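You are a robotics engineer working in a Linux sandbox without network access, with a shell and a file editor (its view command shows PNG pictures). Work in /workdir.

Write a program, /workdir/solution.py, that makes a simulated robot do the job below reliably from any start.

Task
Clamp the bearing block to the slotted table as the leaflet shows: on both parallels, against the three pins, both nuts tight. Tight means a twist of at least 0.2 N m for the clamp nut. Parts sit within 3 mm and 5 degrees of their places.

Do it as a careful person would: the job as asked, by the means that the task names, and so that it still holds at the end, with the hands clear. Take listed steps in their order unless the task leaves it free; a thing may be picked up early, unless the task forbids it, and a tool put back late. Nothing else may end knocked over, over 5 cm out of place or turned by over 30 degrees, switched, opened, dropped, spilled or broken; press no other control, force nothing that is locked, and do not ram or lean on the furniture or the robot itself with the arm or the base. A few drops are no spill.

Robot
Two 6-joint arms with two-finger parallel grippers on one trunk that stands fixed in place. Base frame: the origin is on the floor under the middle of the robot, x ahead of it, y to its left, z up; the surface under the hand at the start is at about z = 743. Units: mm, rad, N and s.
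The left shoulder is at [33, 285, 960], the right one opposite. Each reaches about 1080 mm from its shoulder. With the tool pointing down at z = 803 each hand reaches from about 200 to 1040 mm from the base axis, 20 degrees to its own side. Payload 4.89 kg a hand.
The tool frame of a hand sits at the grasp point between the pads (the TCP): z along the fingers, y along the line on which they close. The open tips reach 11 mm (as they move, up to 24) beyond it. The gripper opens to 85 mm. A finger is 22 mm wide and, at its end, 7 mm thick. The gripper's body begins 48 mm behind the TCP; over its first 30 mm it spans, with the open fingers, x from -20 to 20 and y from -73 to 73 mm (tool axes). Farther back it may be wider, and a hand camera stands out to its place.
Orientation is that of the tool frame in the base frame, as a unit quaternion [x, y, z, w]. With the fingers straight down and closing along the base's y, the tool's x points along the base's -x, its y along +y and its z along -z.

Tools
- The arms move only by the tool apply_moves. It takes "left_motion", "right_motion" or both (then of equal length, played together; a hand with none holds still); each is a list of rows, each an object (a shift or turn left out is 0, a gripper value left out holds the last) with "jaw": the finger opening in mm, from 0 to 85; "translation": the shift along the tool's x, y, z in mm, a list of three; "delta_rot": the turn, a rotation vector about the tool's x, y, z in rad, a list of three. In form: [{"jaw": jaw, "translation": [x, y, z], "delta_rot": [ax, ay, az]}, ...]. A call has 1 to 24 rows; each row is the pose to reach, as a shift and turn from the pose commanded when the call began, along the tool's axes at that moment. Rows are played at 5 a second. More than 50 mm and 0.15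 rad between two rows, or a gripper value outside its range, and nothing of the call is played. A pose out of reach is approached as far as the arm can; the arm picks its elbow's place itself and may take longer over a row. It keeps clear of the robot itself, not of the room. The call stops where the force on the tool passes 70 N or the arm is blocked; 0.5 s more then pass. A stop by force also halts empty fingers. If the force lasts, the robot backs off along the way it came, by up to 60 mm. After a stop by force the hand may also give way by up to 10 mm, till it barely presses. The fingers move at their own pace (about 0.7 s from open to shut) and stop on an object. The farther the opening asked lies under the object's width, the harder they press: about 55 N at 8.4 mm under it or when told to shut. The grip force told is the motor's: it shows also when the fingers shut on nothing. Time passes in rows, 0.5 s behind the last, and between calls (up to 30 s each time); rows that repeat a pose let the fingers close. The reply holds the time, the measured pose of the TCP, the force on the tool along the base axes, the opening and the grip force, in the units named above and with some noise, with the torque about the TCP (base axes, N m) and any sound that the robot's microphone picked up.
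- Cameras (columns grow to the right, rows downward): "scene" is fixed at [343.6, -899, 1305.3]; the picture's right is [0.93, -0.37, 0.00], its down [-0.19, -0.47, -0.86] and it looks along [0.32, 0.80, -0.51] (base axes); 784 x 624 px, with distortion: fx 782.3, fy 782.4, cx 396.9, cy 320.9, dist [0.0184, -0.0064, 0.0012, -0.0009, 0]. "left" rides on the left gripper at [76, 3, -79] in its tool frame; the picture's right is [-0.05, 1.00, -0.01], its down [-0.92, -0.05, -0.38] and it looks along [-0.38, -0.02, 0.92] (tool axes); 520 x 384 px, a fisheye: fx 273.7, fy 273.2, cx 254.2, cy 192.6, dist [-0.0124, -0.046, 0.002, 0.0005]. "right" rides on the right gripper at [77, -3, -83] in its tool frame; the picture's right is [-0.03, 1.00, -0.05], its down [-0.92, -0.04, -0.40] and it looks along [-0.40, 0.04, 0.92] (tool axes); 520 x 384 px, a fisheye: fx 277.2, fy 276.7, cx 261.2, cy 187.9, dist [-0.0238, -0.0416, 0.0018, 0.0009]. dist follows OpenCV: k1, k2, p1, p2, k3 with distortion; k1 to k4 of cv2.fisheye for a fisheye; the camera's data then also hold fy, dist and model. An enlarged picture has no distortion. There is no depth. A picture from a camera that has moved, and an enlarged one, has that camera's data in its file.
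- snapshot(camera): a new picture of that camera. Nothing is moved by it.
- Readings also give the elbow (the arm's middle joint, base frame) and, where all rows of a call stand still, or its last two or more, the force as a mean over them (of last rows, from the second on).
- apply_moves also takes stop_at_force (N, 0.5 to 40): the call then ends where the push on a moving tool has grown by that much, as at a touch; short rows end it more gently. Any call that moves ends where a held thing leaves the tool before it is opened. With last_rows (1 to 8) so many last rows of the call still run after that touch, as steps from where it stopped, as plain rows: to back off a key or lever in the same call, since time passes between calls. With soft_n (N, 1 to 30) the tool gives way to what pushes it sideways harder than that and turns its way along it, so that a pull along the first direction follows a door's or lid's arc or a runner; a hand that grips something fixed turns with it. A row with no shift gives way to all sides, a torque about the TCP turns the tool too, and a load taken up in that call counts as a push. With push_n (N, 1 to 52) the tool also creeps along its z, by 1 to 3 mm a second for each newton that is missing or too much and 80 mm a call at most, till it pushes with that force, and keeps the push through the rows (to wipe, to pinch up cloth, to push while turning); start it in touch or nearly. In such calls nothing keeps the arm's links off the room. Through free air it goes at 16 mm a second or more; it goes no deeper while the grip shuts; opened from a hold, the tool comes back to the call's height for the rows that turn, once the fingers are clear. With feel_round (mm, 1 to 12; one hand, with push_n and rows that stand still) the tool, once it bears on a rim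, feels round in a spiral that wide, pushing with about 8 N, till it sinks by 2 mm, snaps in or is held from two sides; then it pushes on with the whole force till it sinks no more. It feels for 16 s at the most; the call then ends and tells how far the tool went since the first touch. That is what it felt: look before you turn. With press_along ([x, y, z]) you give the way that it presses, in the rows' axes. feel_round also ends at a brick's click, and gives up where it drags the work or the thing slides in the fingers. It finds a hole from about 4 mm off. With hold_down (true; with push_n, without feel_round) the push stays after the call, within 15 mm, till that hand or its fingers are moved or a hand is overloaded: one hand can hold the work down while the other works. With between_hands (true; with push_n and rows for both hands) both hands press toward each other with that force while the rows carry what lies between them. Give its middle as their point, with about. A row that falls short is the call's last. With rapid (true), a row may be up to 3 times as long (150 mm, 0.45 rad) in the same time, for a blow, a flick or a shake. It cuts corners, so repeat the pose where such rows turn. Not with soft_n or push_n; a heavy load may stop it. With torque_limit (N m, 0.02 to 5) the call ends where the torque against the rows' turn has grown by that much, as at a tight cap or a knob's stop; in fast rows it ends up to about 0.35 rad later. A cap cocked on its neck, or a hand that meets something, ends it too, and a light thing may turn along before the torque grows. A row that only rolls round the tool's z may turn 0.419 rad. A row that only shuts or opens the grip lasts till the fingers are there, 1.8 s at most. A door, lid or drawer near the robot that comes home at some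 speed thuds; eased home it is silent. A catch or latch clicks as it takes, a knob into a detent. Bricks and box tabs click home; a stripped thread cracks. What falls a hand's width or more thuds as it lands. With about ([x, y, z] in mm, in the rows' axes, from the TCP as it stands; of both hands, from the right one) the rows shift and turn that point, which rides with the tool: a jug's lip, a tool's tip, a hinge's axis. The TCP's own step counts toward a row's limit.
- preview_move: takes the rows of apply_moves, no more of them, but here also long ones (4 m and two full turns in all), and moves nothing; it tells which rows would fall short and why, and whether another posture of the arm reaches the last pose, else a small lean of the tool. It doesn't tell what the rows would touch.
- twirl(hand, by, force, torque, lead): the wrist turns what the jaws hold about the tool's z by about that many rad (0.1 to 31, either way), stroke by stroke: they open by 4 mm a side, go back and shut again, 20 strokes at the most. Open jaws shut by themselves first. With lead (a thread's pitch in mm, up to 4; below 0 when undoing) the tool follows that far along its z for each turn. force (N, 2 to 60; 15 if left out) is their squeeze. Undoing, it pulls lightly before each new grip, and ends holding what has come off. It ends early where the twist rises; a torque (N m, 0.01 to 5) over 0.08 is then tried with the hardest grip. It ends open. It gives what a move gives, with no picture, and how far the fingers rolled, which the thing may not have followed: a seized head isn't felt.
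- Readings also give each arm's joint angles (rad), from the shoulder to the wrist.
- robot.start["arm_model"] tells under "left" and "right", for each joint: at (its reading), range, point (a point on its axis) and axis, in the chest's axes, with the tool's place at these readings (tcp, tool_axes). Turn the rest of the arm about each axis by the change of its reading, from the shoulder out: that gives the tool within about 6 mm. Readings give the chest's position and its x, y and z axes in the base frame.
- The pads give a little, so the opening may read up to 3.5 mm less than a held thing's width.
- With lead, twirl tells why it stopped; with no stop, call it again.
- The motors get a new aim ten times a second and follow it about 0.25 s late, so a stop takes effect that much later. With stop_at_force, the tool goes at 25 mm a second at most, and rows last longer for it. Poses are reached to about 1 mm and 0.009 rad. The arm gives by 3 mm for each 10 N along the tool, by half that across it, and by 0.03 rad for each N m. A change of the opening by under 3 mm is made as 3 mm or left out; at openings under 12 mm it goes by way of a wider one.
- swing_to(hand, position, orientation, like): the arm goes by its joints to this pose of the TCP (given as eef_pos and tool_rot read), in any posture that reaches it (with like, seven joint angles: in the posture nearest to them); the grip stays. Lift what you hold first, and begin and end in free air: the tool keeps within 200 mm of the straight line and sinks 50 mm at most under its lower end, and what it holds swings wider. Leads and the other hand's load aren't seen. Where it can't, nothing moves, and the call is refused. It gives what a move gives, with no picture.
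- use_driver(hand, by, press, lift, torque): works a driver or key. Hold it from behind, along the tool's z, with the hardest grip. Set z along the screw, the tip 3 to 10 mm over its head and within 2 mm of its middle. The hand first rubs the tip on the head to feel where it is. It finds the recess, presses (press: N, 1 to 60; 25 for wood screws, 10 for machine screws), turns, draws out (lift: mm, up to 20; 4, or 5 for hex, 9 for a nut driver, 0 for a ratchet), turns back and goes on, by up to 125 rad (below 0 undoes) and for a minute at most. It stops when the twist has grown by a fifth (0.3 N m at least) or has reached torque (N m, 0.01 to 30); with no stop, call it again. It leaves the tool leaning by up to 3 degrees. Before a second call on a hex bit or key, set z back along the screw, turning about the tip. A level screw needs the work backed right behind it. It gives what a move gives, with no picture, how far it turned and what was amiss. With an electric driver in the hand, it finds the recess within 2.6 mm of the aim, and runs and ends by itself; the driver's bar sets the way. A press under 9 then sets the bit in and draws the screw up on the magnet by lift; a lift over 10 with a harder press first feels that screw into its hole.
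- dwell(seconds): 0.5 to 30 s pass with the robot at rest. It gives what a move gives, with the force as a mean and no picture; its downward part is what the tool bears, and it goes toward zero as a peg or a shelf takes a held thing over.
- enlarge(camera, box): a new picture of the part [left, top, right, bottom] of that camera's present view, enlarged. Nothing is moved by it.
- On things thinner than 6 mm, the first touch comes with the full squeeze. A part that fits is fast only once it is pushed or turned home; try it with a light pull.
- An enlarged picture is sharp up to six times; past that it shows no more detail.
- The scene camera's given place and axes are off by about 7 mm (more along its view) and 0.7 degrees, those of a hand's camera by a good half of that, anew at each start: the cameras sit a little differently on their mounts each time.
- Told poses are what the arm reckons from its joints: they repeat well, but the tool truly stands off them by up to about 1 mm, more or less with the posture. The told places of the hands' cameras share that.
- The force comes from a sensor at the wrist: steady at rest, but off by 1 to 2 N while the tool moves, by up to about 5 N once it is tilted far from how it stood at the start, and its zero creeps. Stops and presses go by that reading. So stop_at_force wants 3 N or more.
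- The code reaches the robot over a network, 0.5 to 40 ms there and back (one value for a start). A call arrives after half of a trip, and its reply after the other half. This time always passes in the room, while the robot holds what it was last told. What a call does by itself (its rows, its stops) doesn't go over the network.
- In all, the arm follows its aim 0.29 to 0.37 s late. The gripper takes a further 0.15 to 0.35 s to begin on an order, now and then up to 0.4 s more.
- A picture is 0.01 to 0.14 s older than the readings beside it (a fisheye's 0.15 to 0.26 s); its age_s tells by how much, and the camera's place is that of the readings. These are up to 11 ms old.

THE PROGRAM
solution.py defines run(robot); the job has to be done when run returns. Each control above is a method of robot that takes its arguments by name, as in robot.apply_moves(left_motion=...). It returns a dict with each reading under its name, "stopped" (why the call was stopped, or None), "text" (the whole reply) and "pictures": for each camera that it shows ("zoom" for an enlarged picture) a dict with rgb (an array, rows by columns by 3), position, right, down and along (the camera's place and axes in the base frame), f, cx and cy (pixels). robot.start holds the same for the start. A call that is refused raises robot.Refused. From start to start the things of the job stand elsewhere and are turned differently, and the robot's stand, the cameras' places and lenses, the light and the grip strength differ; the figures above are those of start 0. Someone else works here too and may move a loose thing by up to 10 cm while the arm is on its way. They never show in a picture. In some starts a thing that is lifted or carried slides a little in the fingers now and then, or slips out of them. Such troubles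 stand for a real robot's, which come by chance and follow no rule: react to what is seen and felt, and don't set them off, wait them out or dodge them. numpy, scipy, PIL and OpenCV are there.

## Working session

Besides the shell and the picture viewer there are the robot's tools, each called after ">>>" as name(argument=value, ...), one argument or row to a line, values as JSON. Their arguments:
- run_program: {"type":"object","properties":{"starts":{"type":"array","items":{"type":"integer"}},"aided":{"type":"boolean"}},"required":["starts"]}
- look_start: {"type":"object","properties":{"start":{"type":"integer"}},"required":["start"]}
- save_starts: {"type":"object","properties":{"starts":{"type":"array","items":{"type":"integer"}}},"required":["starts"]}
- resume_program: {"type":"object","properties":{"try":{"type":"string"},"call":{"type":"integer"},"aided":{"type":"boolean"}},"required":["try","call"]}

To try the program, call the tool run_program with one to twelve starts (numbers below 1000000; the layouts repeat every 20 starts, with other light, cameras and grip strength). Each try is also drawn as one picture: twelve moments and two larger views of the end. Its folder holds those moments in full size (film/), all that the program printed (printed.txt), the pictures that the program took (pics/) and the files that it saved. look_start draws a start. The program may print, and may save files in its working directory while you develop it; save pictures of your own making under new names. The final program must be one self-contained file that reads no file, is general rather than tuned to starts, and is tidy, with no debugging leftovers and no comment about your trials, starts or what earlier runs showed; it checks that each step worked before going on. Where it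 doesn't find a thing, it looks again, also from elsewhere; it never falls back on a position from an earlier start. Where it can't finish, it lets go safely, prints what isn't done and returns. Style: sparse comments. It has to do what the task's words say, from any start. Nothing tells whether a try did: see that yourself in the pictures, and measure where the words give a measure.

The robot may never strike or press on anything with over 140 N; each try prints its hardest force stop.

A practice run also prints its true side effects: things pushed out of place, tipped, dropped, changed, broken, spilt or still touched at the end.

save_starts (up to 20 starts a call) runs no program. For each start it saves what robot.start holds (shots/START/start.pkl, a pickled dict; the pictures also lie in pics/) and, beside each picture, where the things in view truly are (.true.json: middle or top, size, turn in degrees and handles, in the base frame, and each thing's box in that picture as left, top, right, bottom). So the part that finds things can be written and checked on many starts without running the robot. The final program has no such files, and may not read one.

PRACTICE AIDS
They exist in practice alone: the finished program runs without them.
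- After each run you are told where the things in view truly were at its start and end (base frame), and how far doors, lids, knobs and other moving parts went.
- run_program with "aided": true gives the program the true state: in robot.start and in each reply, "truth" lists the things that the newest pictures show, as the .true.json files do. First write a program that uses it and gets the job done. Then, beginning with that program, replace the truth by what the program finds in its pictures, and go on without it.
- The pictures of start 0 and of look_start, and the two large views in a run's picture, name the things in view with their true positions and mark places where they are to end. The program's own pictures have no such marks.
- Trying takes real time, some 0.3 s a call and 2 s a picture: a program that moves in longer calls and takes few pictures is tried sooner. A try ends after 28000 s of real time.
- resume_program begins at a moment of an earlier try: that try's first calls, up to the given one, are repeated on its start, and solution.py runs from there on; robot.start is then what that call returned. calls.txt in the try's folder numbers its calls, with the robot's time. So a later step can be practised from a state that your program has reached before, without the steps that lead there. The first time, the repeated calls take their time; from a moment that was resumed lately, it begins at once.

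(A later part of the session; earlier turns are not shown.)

View /workdir/v/a.png

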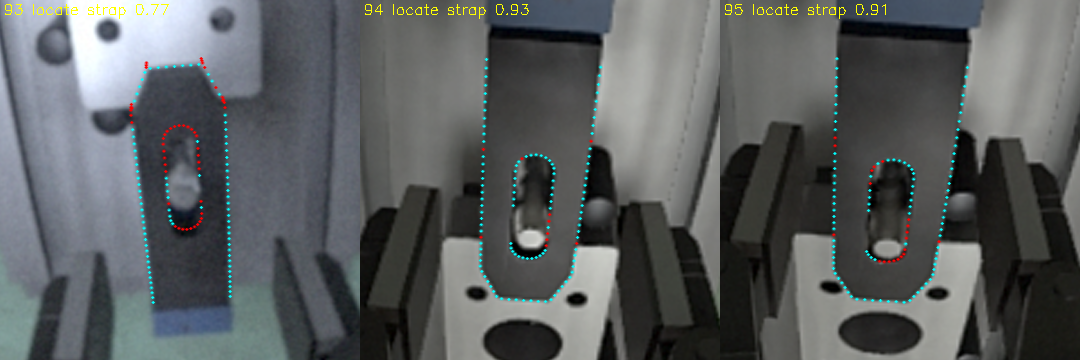

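```bash
cd /workdir && ls && cat mk.sh && wc -l src/*.py
```

```text
__pycache__
dev
mk.sh
pics
runs
shots
solution.py
src
src_011
src_013
start0
v
#!/bin/sh
cd /workdir; cat src/*.py > solution.py; [ "$1" = final ] || cat dev/log.py $1 >> solution.py; python3 -m py_compile solution.py
  150 src/a_core.py
  160 src/b_parts.py
  203 src/c_view.py
  168 src/d_arm.py
   77 src/e_find.py
  217 src/f_detect.py
  114 src/f_hull.py
  280 src/g_plan.py
  524 src/h_job.py
 1893 total
```

```bash
cd /workdir && cat src/h_job.py | head -520
```

```text
# ---------------------------------------------------------------- moving about and looking

class Worker:
    def __init__(self, robot):
        self.arms = [Arm(robot, name) for name in ("left", "right")]
        self.arm = self.bench = self.planner = self.held = None
        self.records = []

    def use(self, arm):
        """One arm works at a time; the other waits by the trunk."""
        if self.arm and self.arm is not arm:
            self.travel(self.arm.rest)
        self.arm = arm

    def travel(self, target, jaw=None):
        route = self.planner.route(self.arm, target, self.held) if self.planner else []
        self.arm.go(*route, target, jaw=jaw, step=30 if self.held else 45)

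    def carried(self):
        return [self.held.at(self.arm.tool @ self.held.T)] if self.held else []

    def viewpoint(self, arm, target, spin, distance, slant=0.0):
        """A pose whose camera looks at the target; it slants less, and leans outward, where the reach demands it."""
        out = unit((target - arm.base) * [1, 1, 0])
        T = attitude((0, 0, 0), heading(out) + spin)
        T = shifted(T, target - apply(T, arm.mount[:3, 3] + distance * np.array([-0.2, 0, 0.98])))
        for angle in np.arange(0, 0.9, 0.05):
            leant = turned(turned(T, -slant * T[:3, 1], target), angle * np.cross(out, Z), target)
            if arm.reaches(leant, 5) and (not self.planner or self.planner.headroom(arm, leant) > 25):
                return leant
        return None

    def look_from(self, arm, T):
        self.use(arm)
        self.travel(T, jaw=85)
        return arm.look()

    def tour(self, arm, stops):
        poses = [self.viewpoint(arm, *stop) for stop in stops]
        return [self.look_from(arm, T) for T in poses if T is not None]

    def overview(self, arm, table, aside=0.0):
        stops = ((110, 240, 1), (380, 240, 0), (250, 150, -1.2), (420, 50, -0.5), (230, 0, 0.3), (380, -140, 0),
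                 (110, -150, 0.6))
        return self.tour(arm, [(apply(table, (-(x + 60 * aside) * arm.side, y, 0)), (spin + aside) * arm.side, 340)
                               for x, y, spin in stops])

    def touch_table(self, arm, table, scale):
        """The told height of the shut fingertips on the table's top."""
        spot = apply(table, np.multiply((-95 * arm.side, -26, TOP), scale))
        T = shifted(attitude((0, 0, 0), heading(spot - arm.base)), spot + fingertip(0) * Z)
        if not arm.reaches(shifted(T, 120 * Z), 5):
            return []
        self.use(arm)
        arm.go(shifted(T, 120 * Z), shifted(T, 30 * Z), jaw=0)
        felt = arm.feel(shifted(T, -30 * Z), 4)
        height = arm.tool[2, 3] - arm.bias[2] - fingertip(0)
        arm.go(shifted(T, 120 * Z))
        return [(arm, height)] if felt else []

    def find_table(self):
        """The table's pose and scale, and views from all round it."""
        for x, y, spin in ((660, 130, 0), (600, 40, 0.7), (720, 230, -0.7)):
            views = [self.look_from(arm, shifted(attitude((0, 0, 0), spin * arm.side), (x, y * arm.side, 1080)))
                     for arm in self.arms]
            _, table, scale = rough_table(views, 740)
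            close = []
            for arm in self.arms[::-1]:
                middle = apply(table, (-25 * arm.side, 0, TOP))
                close += self.tour(arm, [(middle, -2.2, 260), (middle, -1.3, 280), (middle, 0, 260, 0.45),
                                         (middle, 0.5 * arm.side, 230), (middle, 1.3, 280), (middle, 2.2, 260)])
            table, scale, score = calibrate(close, self.arms, table, scale, (16, 12, 9, 6, 4, 3, 2, 1.5, 1))
            if score > 0.5:
                return table, scale, close
        raise Trouble("the slotted table was not found")

    def survey(self):
        """Finds the table, fits the cameras' seats on it, then finds the leaflet and the parts."""
        for arm in self.arms:
            arm.go(arm.rest, jaw=85)
        table, scale, close = self.find_table()
        wide, touches = [], []
        for arm in self.arms:
            touches += self.touch_table(arm, table, scale)
            wide += self.overview(arm, table)
        if not touches:
            raise Trouble("the table's top was not felt")
        for view in close + wide:
            view.mask_hand()
        near = [view for view in close + wide if norm((view.eye - table[:3, 3])[:2]) < 330]
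        table, scale, _ = calibrate(near, self.arms, table, scale, (3, 3, 2, 1.5, 1, 1), touches)
        self.bench = Bench(table, scale, find_leaflet(wide, table).T)
        self.planner = Planner(self.bench, self.arms)
        self.bench.detect(close + wide)
        self.records = [(self.round_table(), self.bench.others())]

    def round_table(self):
        middle = apply(self.bench.table.T, 35 * Z)
        arm = min(self.arms, key=lambda arm: norm(arm.base - middle))
        return self.tour(arm, [(middle, spin, 235, 0.5) for spin in (-2.4, -1.45, -0.5, 0.5, 1.45, 2.4)])

    def screens(self, thing):
        """What hides a part's edges, or lies so near them that it could be taken for them."""
        near = [other for other in self.bench.around(thing, 6) if other.kind in ("block", "packer", "strap")]
        veil = Veil(lambda points: np.any([other.distance(points) < 5.5 for other in near], axis=0))
        return self.bench.around(thing) + self.carried() + [veil]

    def locate(self, views, thing, slack=2.5, guess=None):
        """A standing part, fitted afresh; its score tells whether it is there."""
        # Of a bolt in the slot only the shank shows, and that faintly.
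        shank = thing.kind == "bolt" and thing.T[2, 2] > 0.9 and self.bench.over_table(thing.middle, -22)
        turn = 0 if shank or thing.kind in ROUND and abs(thing.T[2, 2]) > 0.9 else 0.04 * slack
        seen = fitted(views, guess or thing, (slack, slack, 0, 0, 0, turn), (1.6 * slack, slack, 1.5, 1, 0.7),
                      self.screens(thing))
        seen.score *= 1.35 if shank else 1
        return seen

    def verify(self, views, thing):
        """Follows a part on the table that has been pushed, and forgets one that is gone."""
        plain = np.mean([Match(view, thing.shape, thing.T, 1, self.screens(thing)).share for view in views]) > 0.3
        if not plain and thing.kind != "bolt" or thing.kind == "pin" and thing.place and thing.score > 0.6:
            return
        seen = self.locate(views, thing)
        if plain and seen.score < 0.55:
            guesses = [thing.at(shifted(turned(thing.T, turn * Z, thing.middle), (x, y, 0)))
                       for x in (-9, 0, 9) for y in (-9, 0, 9) for turn in (-0.3, 0, 0.3)]
            best = max((self.locate(views, thing, 5, guess) for guess in guesses), key=lambda seen: seen.score)
            seen = best if best.score > max(0.5, seen.score + 0.15) else seen
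        if seen.score > 0.4:
            thing.T, thing.score = seen.T, seen.score
            if plain and thing.place and not thing.place.suits(thing, 2.6, 0.075):
                thing.place = None
        elif plain and not self.bench.burden(thing):
            self.bench.things.remove(thing)

    def find_fallen(self, *where):
        for kind in self.bench.missing():
            thing = Hull(self.bench, *where).find(kind)
            if thing:
                self.bench.things.append(thing)
                away = norm((self.bench.clutter - thing.middle)[:, :2])
                self.bench.clutter = self.bench.clutter[away > thing.shape.radius + 10]

    def inspect(self):
        """Looks round the table from the same places as before: checks what is on it and finds what fell on it."""
        bench, views = self.bench, self.round_table()
        for thing in sorted(bench.things, key=lambda thing: -thing.middle[2]):
            if bench.over_table(thing.middle):
                self.verify(views, thing)
        for record in self.records[::-1]:
            self.find_fallen(views, bench.table.middle, np.array([230, 150]), *record)
        if not bench.missing() and all(thing.place for thing in bench.things if bench.over_table(thing.middle)):
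            self.records[1:] = [(views, bench.others())]

    def search(self, middle, radius=180):
        """Finds anew what lies round a point: on the bench, on the table, or leaning on something."""
        middle = np.r_[middle[:2], self.bench.height]
        self.arm.go(self.planner.aloft(self.arm.aim))
        arm = min(self.arms, key=lambda arm: norm(arm.base - middle) - 100 * (arm is self.arm))
        views = []
        for spin in np.radians(np.arange(-150, 180, 60)):
            facing = flat(*middle, heading(middle - arm.base) + spin)
            poses = (self.viewpoint(arm, apply(facing, -back * X), spin, distance)
                     for back in (110, 55, 0) for distance in (270, 350))
            T = next((T for T in poses if T is not None), None)
            if T is not None:
                views.append(self.look_from(arm, T))
        self.bench.detect(views, middle, radius)
        if self.bench.over_table(middle, 120 if self.bench.missing() else 30):
            self.inspect()
        self.find_fallen(views, middle, np.array([radius, radius]))


# ---------------------------------------------------------------- taking parts and setting them down

class Handler(Worker):
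    """While a part is held, self.held has its pose in the tool's frame."""

    width = None

    def over(self, thing, T, opening, by):
        """The tool's pose T, drawn up along the pads until the fingertips are that far over the part."""
        way = Z - T[2, 1] * T[:3, 1]
        return shifted(T, (thing.points[:, 2].max() - apply(T, fingertip(opening) * Z)[2] + by) * way / way[2])

    def take(self, hop):
        """Grips a part, looking twice on the way down whether it is still there."""
        arm, thing = hop.arm, hop.thing
        self.use(arm)
        target = self.over(thing, thing.T @ hop.pick, hop.opening, 14)
        self.travel(self.planner.aloft(target), jaw=hop.opening)
        for _ in range(2):
            if arm.feel(target, 7, step=10):
                raise Mislaid(f"the fingers met something on the way to the {thing.kind}", thing)
            seen = self.locate([arm.look()], thing)
            if seen.score < 0.45:
                raise Mislaid(f"the {thing.kind} is no longer where it was", thing)
            thing.T = seen.T
            target = thing.T @ hop.pick
        if not arm.grip(hop.width):
            arm.set_jaw(hop.opening)
            raise Mislaid(f"the fingers missed the {thing.kind}", thing)
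        tips = fingertip(hop.width) * Z
        off = apply(inv(arm.tool) @ target, tips) - tips
        self.held, self.width = thing.at(pose(off * [1, 0, 1]) @ inv(hop.grip)), hop.width
        self.bench.things.remove(thing)
        self.held = self.in_hand(arm.look(), (1.5, 0.5, 0, 0, 0, 0))

    def lift(self, force=30):
        """Tells whether the held part came away."""
        start = self.arm.aim
        stuck = self.arm.feel(shifted(start, 24 * Z), force, step=force / 6)
        if stuck:
            self.arm.feel(start, 6)
        return not stuck

    def in_hand(self, view, sigma, sunk=0.0, tipped=0.0):
        """The held part fitted to a view, from a guess that it has sunk or tipped between the pads."""
        up = view.tool[2, :3]
        pads = view.tool @ pose((fingertip(self.width) - 6) * Z, np.arctan2(-up[0], -up[2]) * Y)
        guess = self.held.at(pads @ pose(sunk * Z, tipped * Y) @ inv(pads) @ view.tool @ self.held.T)
        seen = fitted([view], guess, sigma, (3, 2, 1, 0.7), frame=pads)
        seen.T = inv(view.tool) @ seen.T
        return seen

    def check_hold(self, view):
        """Tells whether the part has clearly slid or tipped in the fingers, and follows it then."""
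        best = steady = self.in_hand(view, (0.1, 0.1, 0, 0, 0, 0))
        for turns, spread, margin in (([0], 0, 0.12), ([-0.4, -0.25, -0.1, 0.1, 0.25, 0.4], 0.1, 0.2)):
            if best.score < self.held.score - margin:
                seen = max((self.in_hand(view, (0.1, 0.1, 2, 0, spread, 0), sunk, turn)
                            for sunk in (1, 4, 8, 12, 16) for turn in turns), key=lambda seen: seen.score)
                best = seen if seen.score > best.score + margin else best
        if best is not steady:
            self.held = best
        return best is not steady

    def holding(self, T, rise=0.0):
        """The tool's pose that has the held part at T, or that far over it."""
        return shifted(T, rise * Z) @ inv(self.held.T)

    def hover(self, T, rise):
        """Brings the held part over T and looks at it there."""
        self.travel(self.holding(T, rise))
        view = self.arm.look()
        if self.check_hold(view):
            obstacles = self.planner.obstacles()
            if self.planner.stance(self.arm, self.held, T, inv(self.held.T), self.width, obstacles)[0] == np.inf:
                raise Trouble(f"the {self.held.kind} has turned in the fingers")
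        return view

    def lower(self, T, rise, force=6):
        """Lowers the held part from that far over T until it bears; returns how far over T that is."""
        if not self.arm.feel(self.holding(T, rise), force, step=5):
            self.arm.feel(self.holding(T, -5), force)
        return (self.arm.tool @ self.held.T - T)[2, 3]

    def let_go(self, T, opening):
        """Leaves the held part standing at about T, and looks how it stands."""
        thing = self.held.at(T)
        self.arm.set_jaw(opening)
        self.held = None
        self.bench.things.append(thing)
        self.arm.go(self.over(thing, self.arm.aim, opening, 25), step=8)
        seen = self.locate([self.arm.look()], thing)
        thing.T, thing.score = seen.T, seen.score
        return thing

    def put_aside(self, T, opening):
        self.hover(T, 25)
        self.lower(T, 6)
        thing = self.let_go(T, opening)
        if thing.score < 0.5:
            raise Mislaid(f"the {thing.kind} did not stay where it was put", thing)
        return thing


# ---------------------------------------------------------------- fitting each kind of part

ROLL = 2.85
TIGHT = 0.2


class Fitter(Handler):
    def sight(self, T, rise):
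        """Looks from over a place on the table: the place as this posture of the arm tells it, and the view."""
        view = self.hover(T, rise)
        marks = [self.bench.table] + [thing for thing in self.bench.things if thing.place and thing.kind == "pin"]
        far = Veil(lambda points: norm(points - T[:3, 3]) > 110)
        D, _ = fit([view], marks, (0.7, 0.7, 0, 0, 0, 0.004), (2, 1.5, 1, 0.7),
                   self.bench.others() + self.carried() + [far], pose(T[:3, 3]))
        return D @ T, view

    def seat(self, T, depth):
        """Lowers the held part into or over its counterpart, feeling round if it lands on the rim."""
        if self.lower(T, depth + 4) > 6:
            self.arm.play([self.arm.aim] * 2, push_n=10, feel_round=4)
            self.arm.aim = self.arm.tool
            if (self.arm.tool @ self.held.T - T)[2, 3] > 6:
                raise Trouble(f"the {self.held.kind} did not go home")

    def set_down(self, T, place):
        T, _ = self.sight(T, 35)
        if abs(self.lower(T, 5) - 1) > 4.5:
            raise Trouble(f"the {place.kind} does not bear on the table")

    def set_pin(self, T, place):
        depth = (TOP - LEDGE) * self.bench.scale
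        self.seat(self.sight(T, depth + 30)[0], depth)

    def set_bolt(self, T, place):
        """Stands the bolt on the ledge at the slot's mouth and slides it in."""
        entry, view = self.sight(shifted(T, place.lead_in), 25)
        bolt = self.held.at(view.tool @ self.held.T)
        self.held.T = inv(view.tool) @ fitted([view], bolt, (0.3, 0.3, 0, 0, 0, 0.04), (2, 1, 0.7), frame=bolt.T).T
        floor = self.lower(entry, 5, 5)
        if abs(floor - 1) > 4.5:
            raise Trouble("the bolt does not stand on the ledge")
        self.arm.feel(self.holding(shifted(entry, -place.lead_in), floor), 16, step=4)

    def set_block(self, T, place):
        """Just over the parallels, pushes the block against the back pins and the side pin; then sets it down."""
        axes = self.bench.table.T[:3, :3]
        T, _ = self.sight(T, 45)
        clear = shifted(T, axes @ (2.5, -2.5, 0))
        if self.arm.feel(self.holding(clear, 25), 6, step=5) or self.lower(clear, 5) > 6:
            raise Trouble("the block met something on its way down")
        self.arm.go(shifted(self.arm.aim, 2.5 * Z))
        for way in (Y, -X):
            if not self.arm.feel(shifted(self.arm.aim, 8 * axes @ way), 5, step=1):
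                raise Trouble("the block did not meet the pins")
        if not self.arm.feel(shifted(self.arm.aim, axes @ (1.5, -1.2, -7)), 8):
            raise Trouble("the block does not bear on the parallels")

    def aim_at_bolt(self, T, place):
        """Brings the held part over its bolt: its pose when it is down, and how far the bolt stands over that."""
        bolt = next(t for t in self.bench.things if t.kind == "bolt" and t.place and t.place.side == place.side)
        above = bolt.points[:, 2].max() - place.T[2, 3]
        off = apply(inv(place.T), bolt.T[:3, 3]) * [place.kind == "nut", 1, 0]
        return self.sight(shifted(T, place.T[:3, :3] @ off), above + 20)[0], above

    def set_strap(self, T, place):
        self.seat(*self.aim_at_bolt(T, place))

    def set_nut(self, T, place):
        """Starts the nut with one long stroke, tries it with a light pull, and runs it down."""
        arm = self.arm
        T, above = self.aim_at_bolt(turned(T, (arm.posture(self.holding(T))[1] + ROLL - 0.3) * Z), place)
        self.lower(T, above + 3)
        arm.screw(ROLL - arm.roll, PITCH * self.bench.scale, 0.14, self.carried()[0].middle, torque_limit=0.25)
        started = arm.aim
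        if not arm.feel(shifted(started, 5 * Z), 4, step=1):
            raise Trouble("the nut did not catch the thread")
        self.run_down(place, started)

    def run_down(self, place, started):
        arm, lead = self.arm, PITCH * self.bench.scale
        along, across, height = apply(inv(place.T) @ started, self.held.T[:3, 3])
        arm.feel(shifted(started, -along * place.T[:3, 0]), 15)
        for _ in range(14):
            arm.set_jaw(self.width + 8)
            axis = apply(place.T, (0, across, max(height, 0) + 4.5 * self.bench.scale + fingertip(self.width)))
            arm.play(arm.between(arm.aim, shifted(attitude((0, 0, 0), lean_and_spin(arm.aim)[1] + 0.1), axis)))
            arm.screw(-ROLL - arm.roll)
            if not arm.grip(self.width):
                raise Dropped("the nut came off the bolt")
            roll, idle = arm.roll, arm.twist
            snug = arm.screw(ROLL - roll, lead * (height > 0), 0.4 if height > lead else 0.2, torque_limit=0.25)
            height -= lead * (arm.roll - roll) / (2 * np.pi)
            if snug and height > 2.5:
                arm.screw(roll - arm.roll, lead)
            elif snug and self.tighten(idle):
                return
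        raise Trouble("the nut did not get tight")

    def tighten(self, idle):
        """Turns on in small steps until the twist stays well over what is asked, or the pads can't raise it more."""
        twists = [0.0] * 3
        while self.arm.roll < ROLL and len(twists) < 60:
            self.arm.screw(0.12 if twists[-1] < 2 * TIGHT else 0.04, step=0.04)
            twists.append(self.arm.twist - idle)
            if np.mean(twists[-4:]) > TIGHT * max(1.2, 2.4 - 0.05 * len(twists)):
                return True
        return False

    def mount(self, hop, place):
        """Takes a part to its place and checks how it sits there."""
        kind, engaged = place.kind, place.engages(hop.thing)
        self.take(hop)
        if engaged and kind == "bolt":
            self.arm.feel(self.holding(hop.end), 16, step=4)
        elif self.lift(8 if engaged else 30):
            getattr(self, "set_" + kind, self.set_down)(hop.end, place)
        elif engaged:
            self.arm.screw(max(-3, -ROLL - self.arm.roll))
            self.run_down(place, self.arm.aim)
        else:
            raise Trouble(f"the {kind} is stuck")
        thing = self.let_go(shifted(hop.end, (self.carried()[0].T - hop.end)[:3, 3] * [1, 1, 0]), hop.release)
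        if thing.score > 0.35 and not place.suits(thing, 2.2, 0.04):
            raise Trouble(f"the {kind} sits off its place")
        thing.place = place
        if thing.score <= 0.35:
            raise Mislaid(f"the {kind} is not seen in its place", thing)
        if kind == "pin":
            thing.T = hop.end


# ---------------------------------------------------------------- the job

class Job(Fitter):
    def __init__(self, robot):
        super().__init__(robot)
        self.places, self.shelved = [], []

    def loose(self, kind):
        """The loose parts of a kind; if one is missing, the whole bench is looked over again."""
        bench = self.bench
        for aside in (0.6, -0.6):
            if kind in bench.missing():
                bench.detect([view for arm in self.arms for view in self.overview(arm, bench.table.T, aside)])
                for point in sorted(bench.riddles, key=lambda point: norm(point - bench.table.middle))[:3]:
                    if kind in bench.missing():
                        self.search(point)
            if kind in bench.missing():
                self.inspect()
        found = [thing for thing in bench.things if thing.kind == kind and not thing.place]
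        if not found:
            raise Hopeless(f"a {kind} was not found")
        return sorted(found, key=lambda thing: -thing.score)

    def make_way(self, things, places):
        """Puts a part on a free spot: one that can't go straight to its place, or else one that is in the way."""
        fresh = [thing for thing in things if thing not in self.shelved]
        spots = np.array([thing.middle for thing in fresh] or [place.path[0][:3, 3] for place in places])
        others = [thing for thing in self.bench.others(*things, *self.shelved)
                  if thing.kind in STEPS and not thing.place and thing.distance(spots).min() < 110]
        others.sort(key=lambda other: other.distance(spots).min())
        for thing in places[0].blockers() + fresh + others[:2]:
            while self.bench.burden(thing):
                thing = self.bench.burden(thing)[0]
            hop = not any(place.engages(thing) for place in self.places) and self.planner.detour(thing)
            if hop:
                self.take(hop)
                if not self.lift():
                    raise Trouble(f"the {thing.kind} is stuck")
                thing = self.put_aside(hop.end, hop.release)
                self.shelved += [thing] * any((thing.T @ S)[2, 2] > 0.9 for S in flips(thing))
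                return
        raise Mislaid(f"no way to grip the {things[0].kind} was found", things[0])

    def fill(self, places):
        """Brings a part to one of the places of a step, and inspects the table when the step is complete."""
        things, options = self.loose(places[0].kind)[:len(places)], []
        for thing in things:
            for place in [place for place in places if place.engages(thing)] or places:
                if not self.bench.burden(thing) and not set(place.blockers()) - {thing}:
                    far = 0.03 * norm(place.model.middle - thing.middle)
                    limit = min([hop.cost for hop, _ in options] + [190 if thing in self.shelved else 100])
                    hop = self.planner.hop(thing, [(far, place.path)], limit)
                    options += [(hop, place)] * bool(hop)
        if not options:
            return self.make_way(things, places)
        self.mount(*options[-1])
        return self.inspect() if len(places) == 1 else None

    def recover(self, trouble):
        """Gets the hand empty again, and finds what has gone astray."""
        if isinstance(trouble, Dropped):
            self.held = None
            self.arm.set_jaw(self.width + 6)
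            self.search(self.arm.tool[:3, 3])
        elif isinstance(trouble, Mislaid):
            self.search(trouble.thing.middle)
        elif self.held:
            shelf = self.lift(12) and self.planner.shelf(self.arm, self.held, self.width)
            if shelf:
                self.put_aside(*shelf)
            else:
                self.arm.feel(shifted(self.arm.aim, -250 * Z), 5, step=5)
                self.let_go(self.carried()[0].T, self.width + 8)
            self.inspect()

    def open_places(self):
        places = [place for place in self.places if not place.thing]
        return [place for place in places if place.kind == places[0].kind]

    def work(self):
        self.survey()
        self.places = [Place(self.bench, kind, *spot) for kind, spots in STEPS.items() for spot in spots]
        trouble, most, patience = None, 0, 14
        while patience and (trouble or self.open_places()):
            try:
                self.recover(trouble) if trouble else self.fill(self.open_places())
                trouble = None
            except Trouble as new:
                trouble = new
            done = sum(bool(place.thing) for place in self.places)
            most, patience = (done, 14) if done > most else (most, patience - 1)
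        if self.open_places():
            raise Hopeless(trouble or "the parts do not stay in their places")

    def withdraw(self):
        """Sets down what is still held and takes the working arm back."""
        with contextlib.suppress(Trouble):
            if self.held:
                self.arm.feel(shifted(self.arm.aim, -250 * Z), 5, step=5)
                self.let_go(self.carried()[0].T, self.width + 8)
        self.held = None
        with contextlib.suppress(Trouble):
            self.use(None)


def run(robot):
    job = Job(robot)
    try:
        job.work()
    except (Trouble, Hopeless) as reason:
```

```bash
cd /workdir && tail -8 src/h_job.py && cat src/a_core.py src/b_parts.py
```

```text
    job = Job(robot)
    try:
        job.work()
    except (Trouble, Hopeless) as reason:
        undone = [place.kind for place in job.places if not place.thing] or list(STEPS)
        print(f"Not finished: {reason}. Not in place: {', '.join(undone)}.")
    finally:
        job.withdraw()
"""Clamps the bearing block to the slotted table, step by step as the leaflet shows."""
import contextlib
import itertools

import cv2
import numpy as np
from scipy import ndimage, spatial
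from scipy.spatial.transform import Rotation

X, Y, Z = np.eye(3)


# ---------------------------------------------------------------- poses

def pose(at=(0, 0, 0), turn=(0, 0, 0)):
    T = np.eye(4)
    T[:3, :3] = Rotation.from_rotvec(np.array(turn, float)).as_matrix()
    T[:3, 3] = at
    return T


def flat(x, y, z, yaw=0.0):
    return pose((x, y, z), (0, 0, yaw))


def inv(T):
    return np.linalg.inv(T)


def apply(T, points):
    return np.asarray(points) @ T[:3, :3].T + T[:3, 3]


def shifted(T, by):
    T = T.copy()
    T[:3, 3] += by
    return T


def turned(T, turn, about=None):
    about = T[:3, 3] if about is None else np.asarray(about)
    return pose(about, turn) @ shifted(T, -about)


def rotvec(T):
    return Rotation.from_matrix(T[:3, :3]).as_rotvec()


def norm(v):
    return np.sqrt(np.einsum("...i,...i", v, v))


def unit(v):
    return v / np.maximum(norm(v), 1e-9)[..., None]


def heading(v):
    return np.arctan2(v[1], v[0])


def wrap(angle, period=2 * np.pi):
    return (angle + period / 2) % period - period / 2


def swing(a, b):
    """The shortest turn that takes direction a to direction b."""
    axis = np.cross(a, b)
    return unit(axis) * np.arctan2(norm(axis), a @ b)


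DOWN = pose(turn=np.pi * Y)


# ---------------------------------------------------------------- shapes

def rect(x0, x1, y0, y1):
    (x0, x1), (y0, y1) = sorted((x0, x1)), sorted((y0, y1))
    return np.array([[x0, y0], [x1, y0], [x1, y1], [x0, y1]], float)


def disc(r, x=0.0, y=0.0, stretch=0.0, sides=24):
    a = (np.arange(sides) + 0.5) * 2 * np.pi / sides
    return np.c_[x + r * np.cos(a) + stretch * np.sign(np.cos(a)), y + r * np.sin(a)]


def outward(outline):
    along = unit(np.roll(outline, -1, 0) - outline)
    return np.c_[along[:, 1], -along[:, 0], np.zeros(len(along))]


class Shape:
    """Convex prisms (outline, bottom, top) with rims of holes (outline, height, facing)."""

    def __init__(self, prisms, rims=(), scale=1.0, spacing=2.0):
        self.planes, self.corners, self.rims = [], [], []
        lines = []
        for outline, low, high in prisms:
            outline, low, high = outline * scale, low * scale, high * scale
            sides = outward(outline)
            foot, top = (np.c_[outline, np.full(len(outline), z)] for z in (low, high))
            self.planes.append((np.vstack([sides, Z, -Z]), np.r_[(sides * foot).sum(1), high, -low]))
            self.corners.append(np.vstack([foot, top]))
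            for i in range(len(outline)):
                lines += [(foot[i - 1], foot[i], sides[i - 1], -Z, 0), (top[i - 1], top[i], sides[i - 1], Z, 0),
                          (foot[i], top[i], sides[i - 1], sides[i], 0)]
        for outline, z, facing in rims:
            ring = np.c_[outline, np.full(len(outline), z)] * scale
            self.rims.append(ring)
            lines += [(ring[i - 1], ring[i], facing * Z, facing * Z, 1) for i in range(len(ring))]
        self.hull = np.vstack(self.corners)
        self.low, self.high = self.hull.min(0), self.hull.max(0)
        self.middle = (self.low + self.high) / 2
        self.radius = norm(self.hull - self.middle).max()
        self.sample_edges(lines, spacing * scale)

    def sample_edges(self, lines, spacing):
        rows = []
        for a, b, one, other, rim in lines:
            n = max(1, round(norm(b - a) / spacing))
            rows += [np.r_[a + (b - a) * (i + 0.5) / n, unit(b - a), one, other, rim, norm(b - a) / n]
                     for i in range(n)]
        rows = np.array(rows)
        at, one, other = rows[:, :3], rows[:, 6:9], rows[:, 9:12]
        a, b, c = (self.distance(at + 0.05 * d) < -0.01 for d in (one - other, other - one, one + other))
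        rows = rows[~((a ^ b) & ~c | a & b & c)]
        self.points, self.tangents, self.one, self.other = (rows[:, i:i + 3] for i in (0, 3, 6, 9))
        self.on_rim, self.lengths = rows[:, 12] > 0, rows[:, 13]
        self.smooth = ((self.one * self.other).sum(1) > 0.8) & ~self.on_rim

    def distance(self, points):
        """A lower bound on the distance to the surface, negative inside."""
        columns = np.reshape(points, (-1, 3)).T
        away = np.min([(n @ columns - d[:, None]).max(0) for n, d in self.planes], axis=0)
        return away.reshape(np.shape(points)[:-1])

    def hides(self, eye, points, grow=-0.05):
        hidden = np.zeros(len(points), bool)
        for normals, offsets in self.planes:
            start = normals @ eye - offsets - grow
            rate = (points - eye) @ normals.T + 1e-9
            cut = -start / rate
            hidden |= np.where(rate < 0, cut, 0).max(1) < np.minimum(np.where(rate > 0, cut, 1).min(1), 1)
        return hidden

    def visible_edges(self, eye):
        sight = eye - self.points
        one, other = (sight * self.one).sum(1) > 0, (sight * self.other).sum(1) > 0
        index = np.flatnonzero(np.where(self.smooth, one ^ other, one | other))
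        index = index[~self.hides(eye, self.points[index])]
        return index, (one ^ other)[index]


# ---------------------------------------------------------------- the set-up, in mm at scale 1
# Table axes: x to the robot's right along the slots, y away from it, z up from the bench.

LEDGE, UNDERCUT, TOP = 13, 20.5, 28
HOLES = ((-51, 19), (-28, 31), (28, 31))
PITCH = 1.25
SIGNS = (1, -1)
# The leaflet's steps, and where the foot of each part belongs.
STEPS = {"pin": [(x, y, LEDGE) for x, y in HOLES],
         "bolt": [(64 * i, 0, LEDGE) for i in SIGNS],
         "parallel": [(0, 16 * i, TOP) for i in SIGNS],
         "block": [(0, 0, 42)],
         "packer": [(105 * i, 0, TOP) for i in SIGNS],
         "strap": [(72 * i, 0, 62) for i in SIGNS],
         "nut": [(64 * i, 0, 74) for i in SIGNS]}


def blunt(a, b, cut=1.8):
    return np.array([[a, cut - b], [a, b - cut], [a - cut, b], [cut - a, b],
                     [-a, b - cut], [-a, cut - b], [cut - a, -b], [a - cut, -b]])


def table_shape(scale, detailed=True):
    prisms = [(rect(-154, 154, -75, 75), 0, LEDGE)]
    prisms += [(rect(i * 80, i * 110, j * 75, j * 97), 0, 8) for i in SIGNS for j in SIGNS]
    if not detailed:
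        return Shape(prisms + [(rect(-132, 132, -75, 75), LEDGE, TOP)], (), scale, 4)
    for j in SIGNS:
        prisms += [(rect(-132, 132, j * a, j * b), UNDERCUT, TOP) for a, b in ((5.3, 46.7), (57.2, 75))]
        prisms += [(rect(-132, 132, j * a, j * b), LEDGE, UNDERCUT) for a, b in ((9.7, 42.3), (61.7, 75))]
        prisms += [(disc(5.5, i * 95, j * 87, sides=12), 8, 15) for i in SIGNS]
    return Shape(prisms, [(disc(6.3, x, y), TOP, 1) for x, y in HOLES], scale, 4)


def through(outlines, height):
    return [(outline, z, facing) for outline in outlines for z, facing in ((0, -1), (height, 1))]


STRAP = np.array([[-38, -12], [27, -12], [38, -7], [38, 7], [27, 12], [-38, 12]], float)
DRAWINGS = {
    "pin": ([(disc(5.95), 0.4, 41.6)], []),
    "bolt": ([(blunt(13, 8.4), 0, 6.5), (disc(3.95), 6.5, 68.2)], []),
    "parallel": ([(rect(-40, 40, -6, 6), 0, 14)], []),
    "block": ([(blunt(45, 25), 0, 20)],
              through([disc(13.1)] + [disc(3.3, 23 * i, 15 * j, sides=12) for i in SIGNS for j in SIGNS], 20)),
    "packer": ([(rect(a, b, -13, 13), 0, h) for a, b, h in ((-19, -7, 44), (-7, 7, 34), (7, 19, 22))], []),
    "strap": ([(STRAP, 0, 12)], through([disc(4.5, 6, 0, 11.6)], 12)),
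    "nut": ([(disc(11), 0, 4), (disc(13.8), 4, 14)], through([disc(4.6)], 14)),
    "small nut": ([(disc(9), 0, 4), (disc(11.2), 4, 13)], through([disc(3.7)], 13)),
    "dowel block": ([(blunt(65, 22), 0, 22)], [(disc(6.5, x), 22, 1) for x in (-45, 0, 45)]),
}
ROUND = ("pin", "nut", "small nut")
# The half turns that leave a part as it was, and the faces it can lie on, as directions that then point down.
SAME = {"pin": [X], "bolt": [Z], "parallel": [X, Y, Z], "block": [X, Y, Z], "strap": [X], "dowel block": [Z]}
OTHER_FACES = {"pin": [X], "bolt": [(0, 1, 0.072), (1, 0, 0.147)], "parallel": [Y], "block": [Y], "strap": [Y],
               "packer": [Y, -Y, -X, (0.66, 0, 0.75)], "nut": [Z, X]}
SHEET = Shape([(rect(-210, 210, 0, 297), -1, 0)], spacing=8)
SHEET_LEAN = pose((0, 0, 4), np.radians(60) * X)
STAND = Shape([(np.array([[0, 0], [195, 0], [195, 262], [148, 262]], float), -211, 211)], spacing=10)
# What bounds the room over the bench that the table is bolted to.
WALLS = Shape([(rect(-740, -640, -900, 540), 0, 900), (rect(-640, 1100, 440, 540), 0, 900),
               (rect(620, 1100, 190, 440), 0, 270)], spacing=400)


def resting(shape, face):
    """The pose in which a shape lies on that face, its middle over the origin."""
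    face = unit(np.array(face, float))
    T = pose(turn=np.pi * X if face[2] > 0.999 else swing(face, -Z))
    corners = apply(T, np.vstack(shape.corners))
    return shifted(T, -np.r_[(corners.min(0) + corners.max(0))[:2] / 2, corners[:, 2].min()])


class Thing:
    """A shape at a pose. score: the share of its edges that was seen; place: where it has been fitted."""

    def __init__(self, kind, shape, T, score=0.0):
        self.kind, self.shape, self.T, self.score, self.place = kind, shape, T, score, None

    def at(self, T):
        return Thing(self.kind, self.shape, T)

    @property
    def middle(self):
        return apply(self.T, self.shape.middle)

    @property
    def points(self):
        return apply(self.T, self.shape.points)

    def distance(self, points):
        return self.shape.distance(apply(inv(self.T), points))

    def overlaps(self, other, depth=1.0):
        return min(self.distance(other.points).min(), other.distance(self.points).min()) < -depth

    def hides(self, eye, points, grow=-0.05):
        toward = self.middle - eye
        hidden = (unit(points - eye) @ toward) ** 2 > toward @ toward - (self.shape.radius + grow) ** 2
        if hidden.any():
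            hidden[hidden] = self.shape.hides(apply(inv(self.T), eye), apply(inv(self.T), points[hidden]), grow)
        return hidden


def flips(thing):
    return [np.eye(4)] + [turned(np.eye(4), np.pi * axis, thing.shape.middle) for axis in SAME.get(thing.kind, [])]


def alike(thing):
    """The moves, in its own frame, that leave a part as it was."""
    spins = np.radians(np.arange(0, 360, 20)) if thing.kind in ROUND else [0]
    return [flip @ flat(0, 0, 0, spin) for flip in flips(thing) for spin in spins]


class Veil:
    """Keeps the edge points that a test picks out of a fit."""

    def __init__(self, test):
        self.test = test

    def hides(self, eye, points):
        return self.test(points)


# ---------------------------------------------------------------- the gripper

FROM_HAND = np.eye(4)[[2, 0, 1, 3]]
PALM = np.array(list(itertools.product((-35, 35), (-66, -100), (-20, 24))))
HANDS = {}


def fingertip(opening):
    """How far the tips reach beyond the TCP."""
    return np.sqrt(57.5 ** 2 - (opening - 11) ** 2 / 4) - 33.1


def bar(a, b, half):
    a, b = np.array(a), np.array(b)
    side = unit(b - a)[::-1] * [half, -half]
    return [a + side, b + side, b - side, a - side]


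def hand_shape(opening):
    """Outlines in the tool's (y, z), drawn out along its x; FROM_HAND takes them to the tool frame."""
    opening = round(opening)
    if opening not in HANDS:
        tip = np.array([opening / 2, fingertip(opening)])
        finger = [(tip + rect(0, 7, -38, 0), 11),
                  (tip + [[2, -2], [9.5, -2], [15, -35], [2, -35]], 8),
                  (tip + [[1, -38], [16, -33], [32, -46], [32, -57], [1, -52]], 14),
                  (bar(tip + [7.5, -42], [13, -78], 7), 19.5),
                  (bar(tip + [26, -51], [55 + 0.1 * opening, -62 - 0.3 * opening], 8), 14),
                  (rect(30, 73, -95, -58), 14)]
        pieces = [(np.array(outline) * [side, 1], -half, half) for outline, half in finger for side in SIGNS]
        pieces += [(rect(-30, 30, -80, -48), -20, 20), (rect(-40, 40, -200, -62), -38, 38),
                   (rect(-20, 20, -125, -60), 56, 100), (rect(-18, 18, -130, -70), -62, -38)]
        HANDS[opening] = Shape([(cv2.convexHull(np.float32(outline))[:, 0].astype(float), low, high)
                                for outline, low, high in pieces], spacing=15)
    return HANDS[opening]
```

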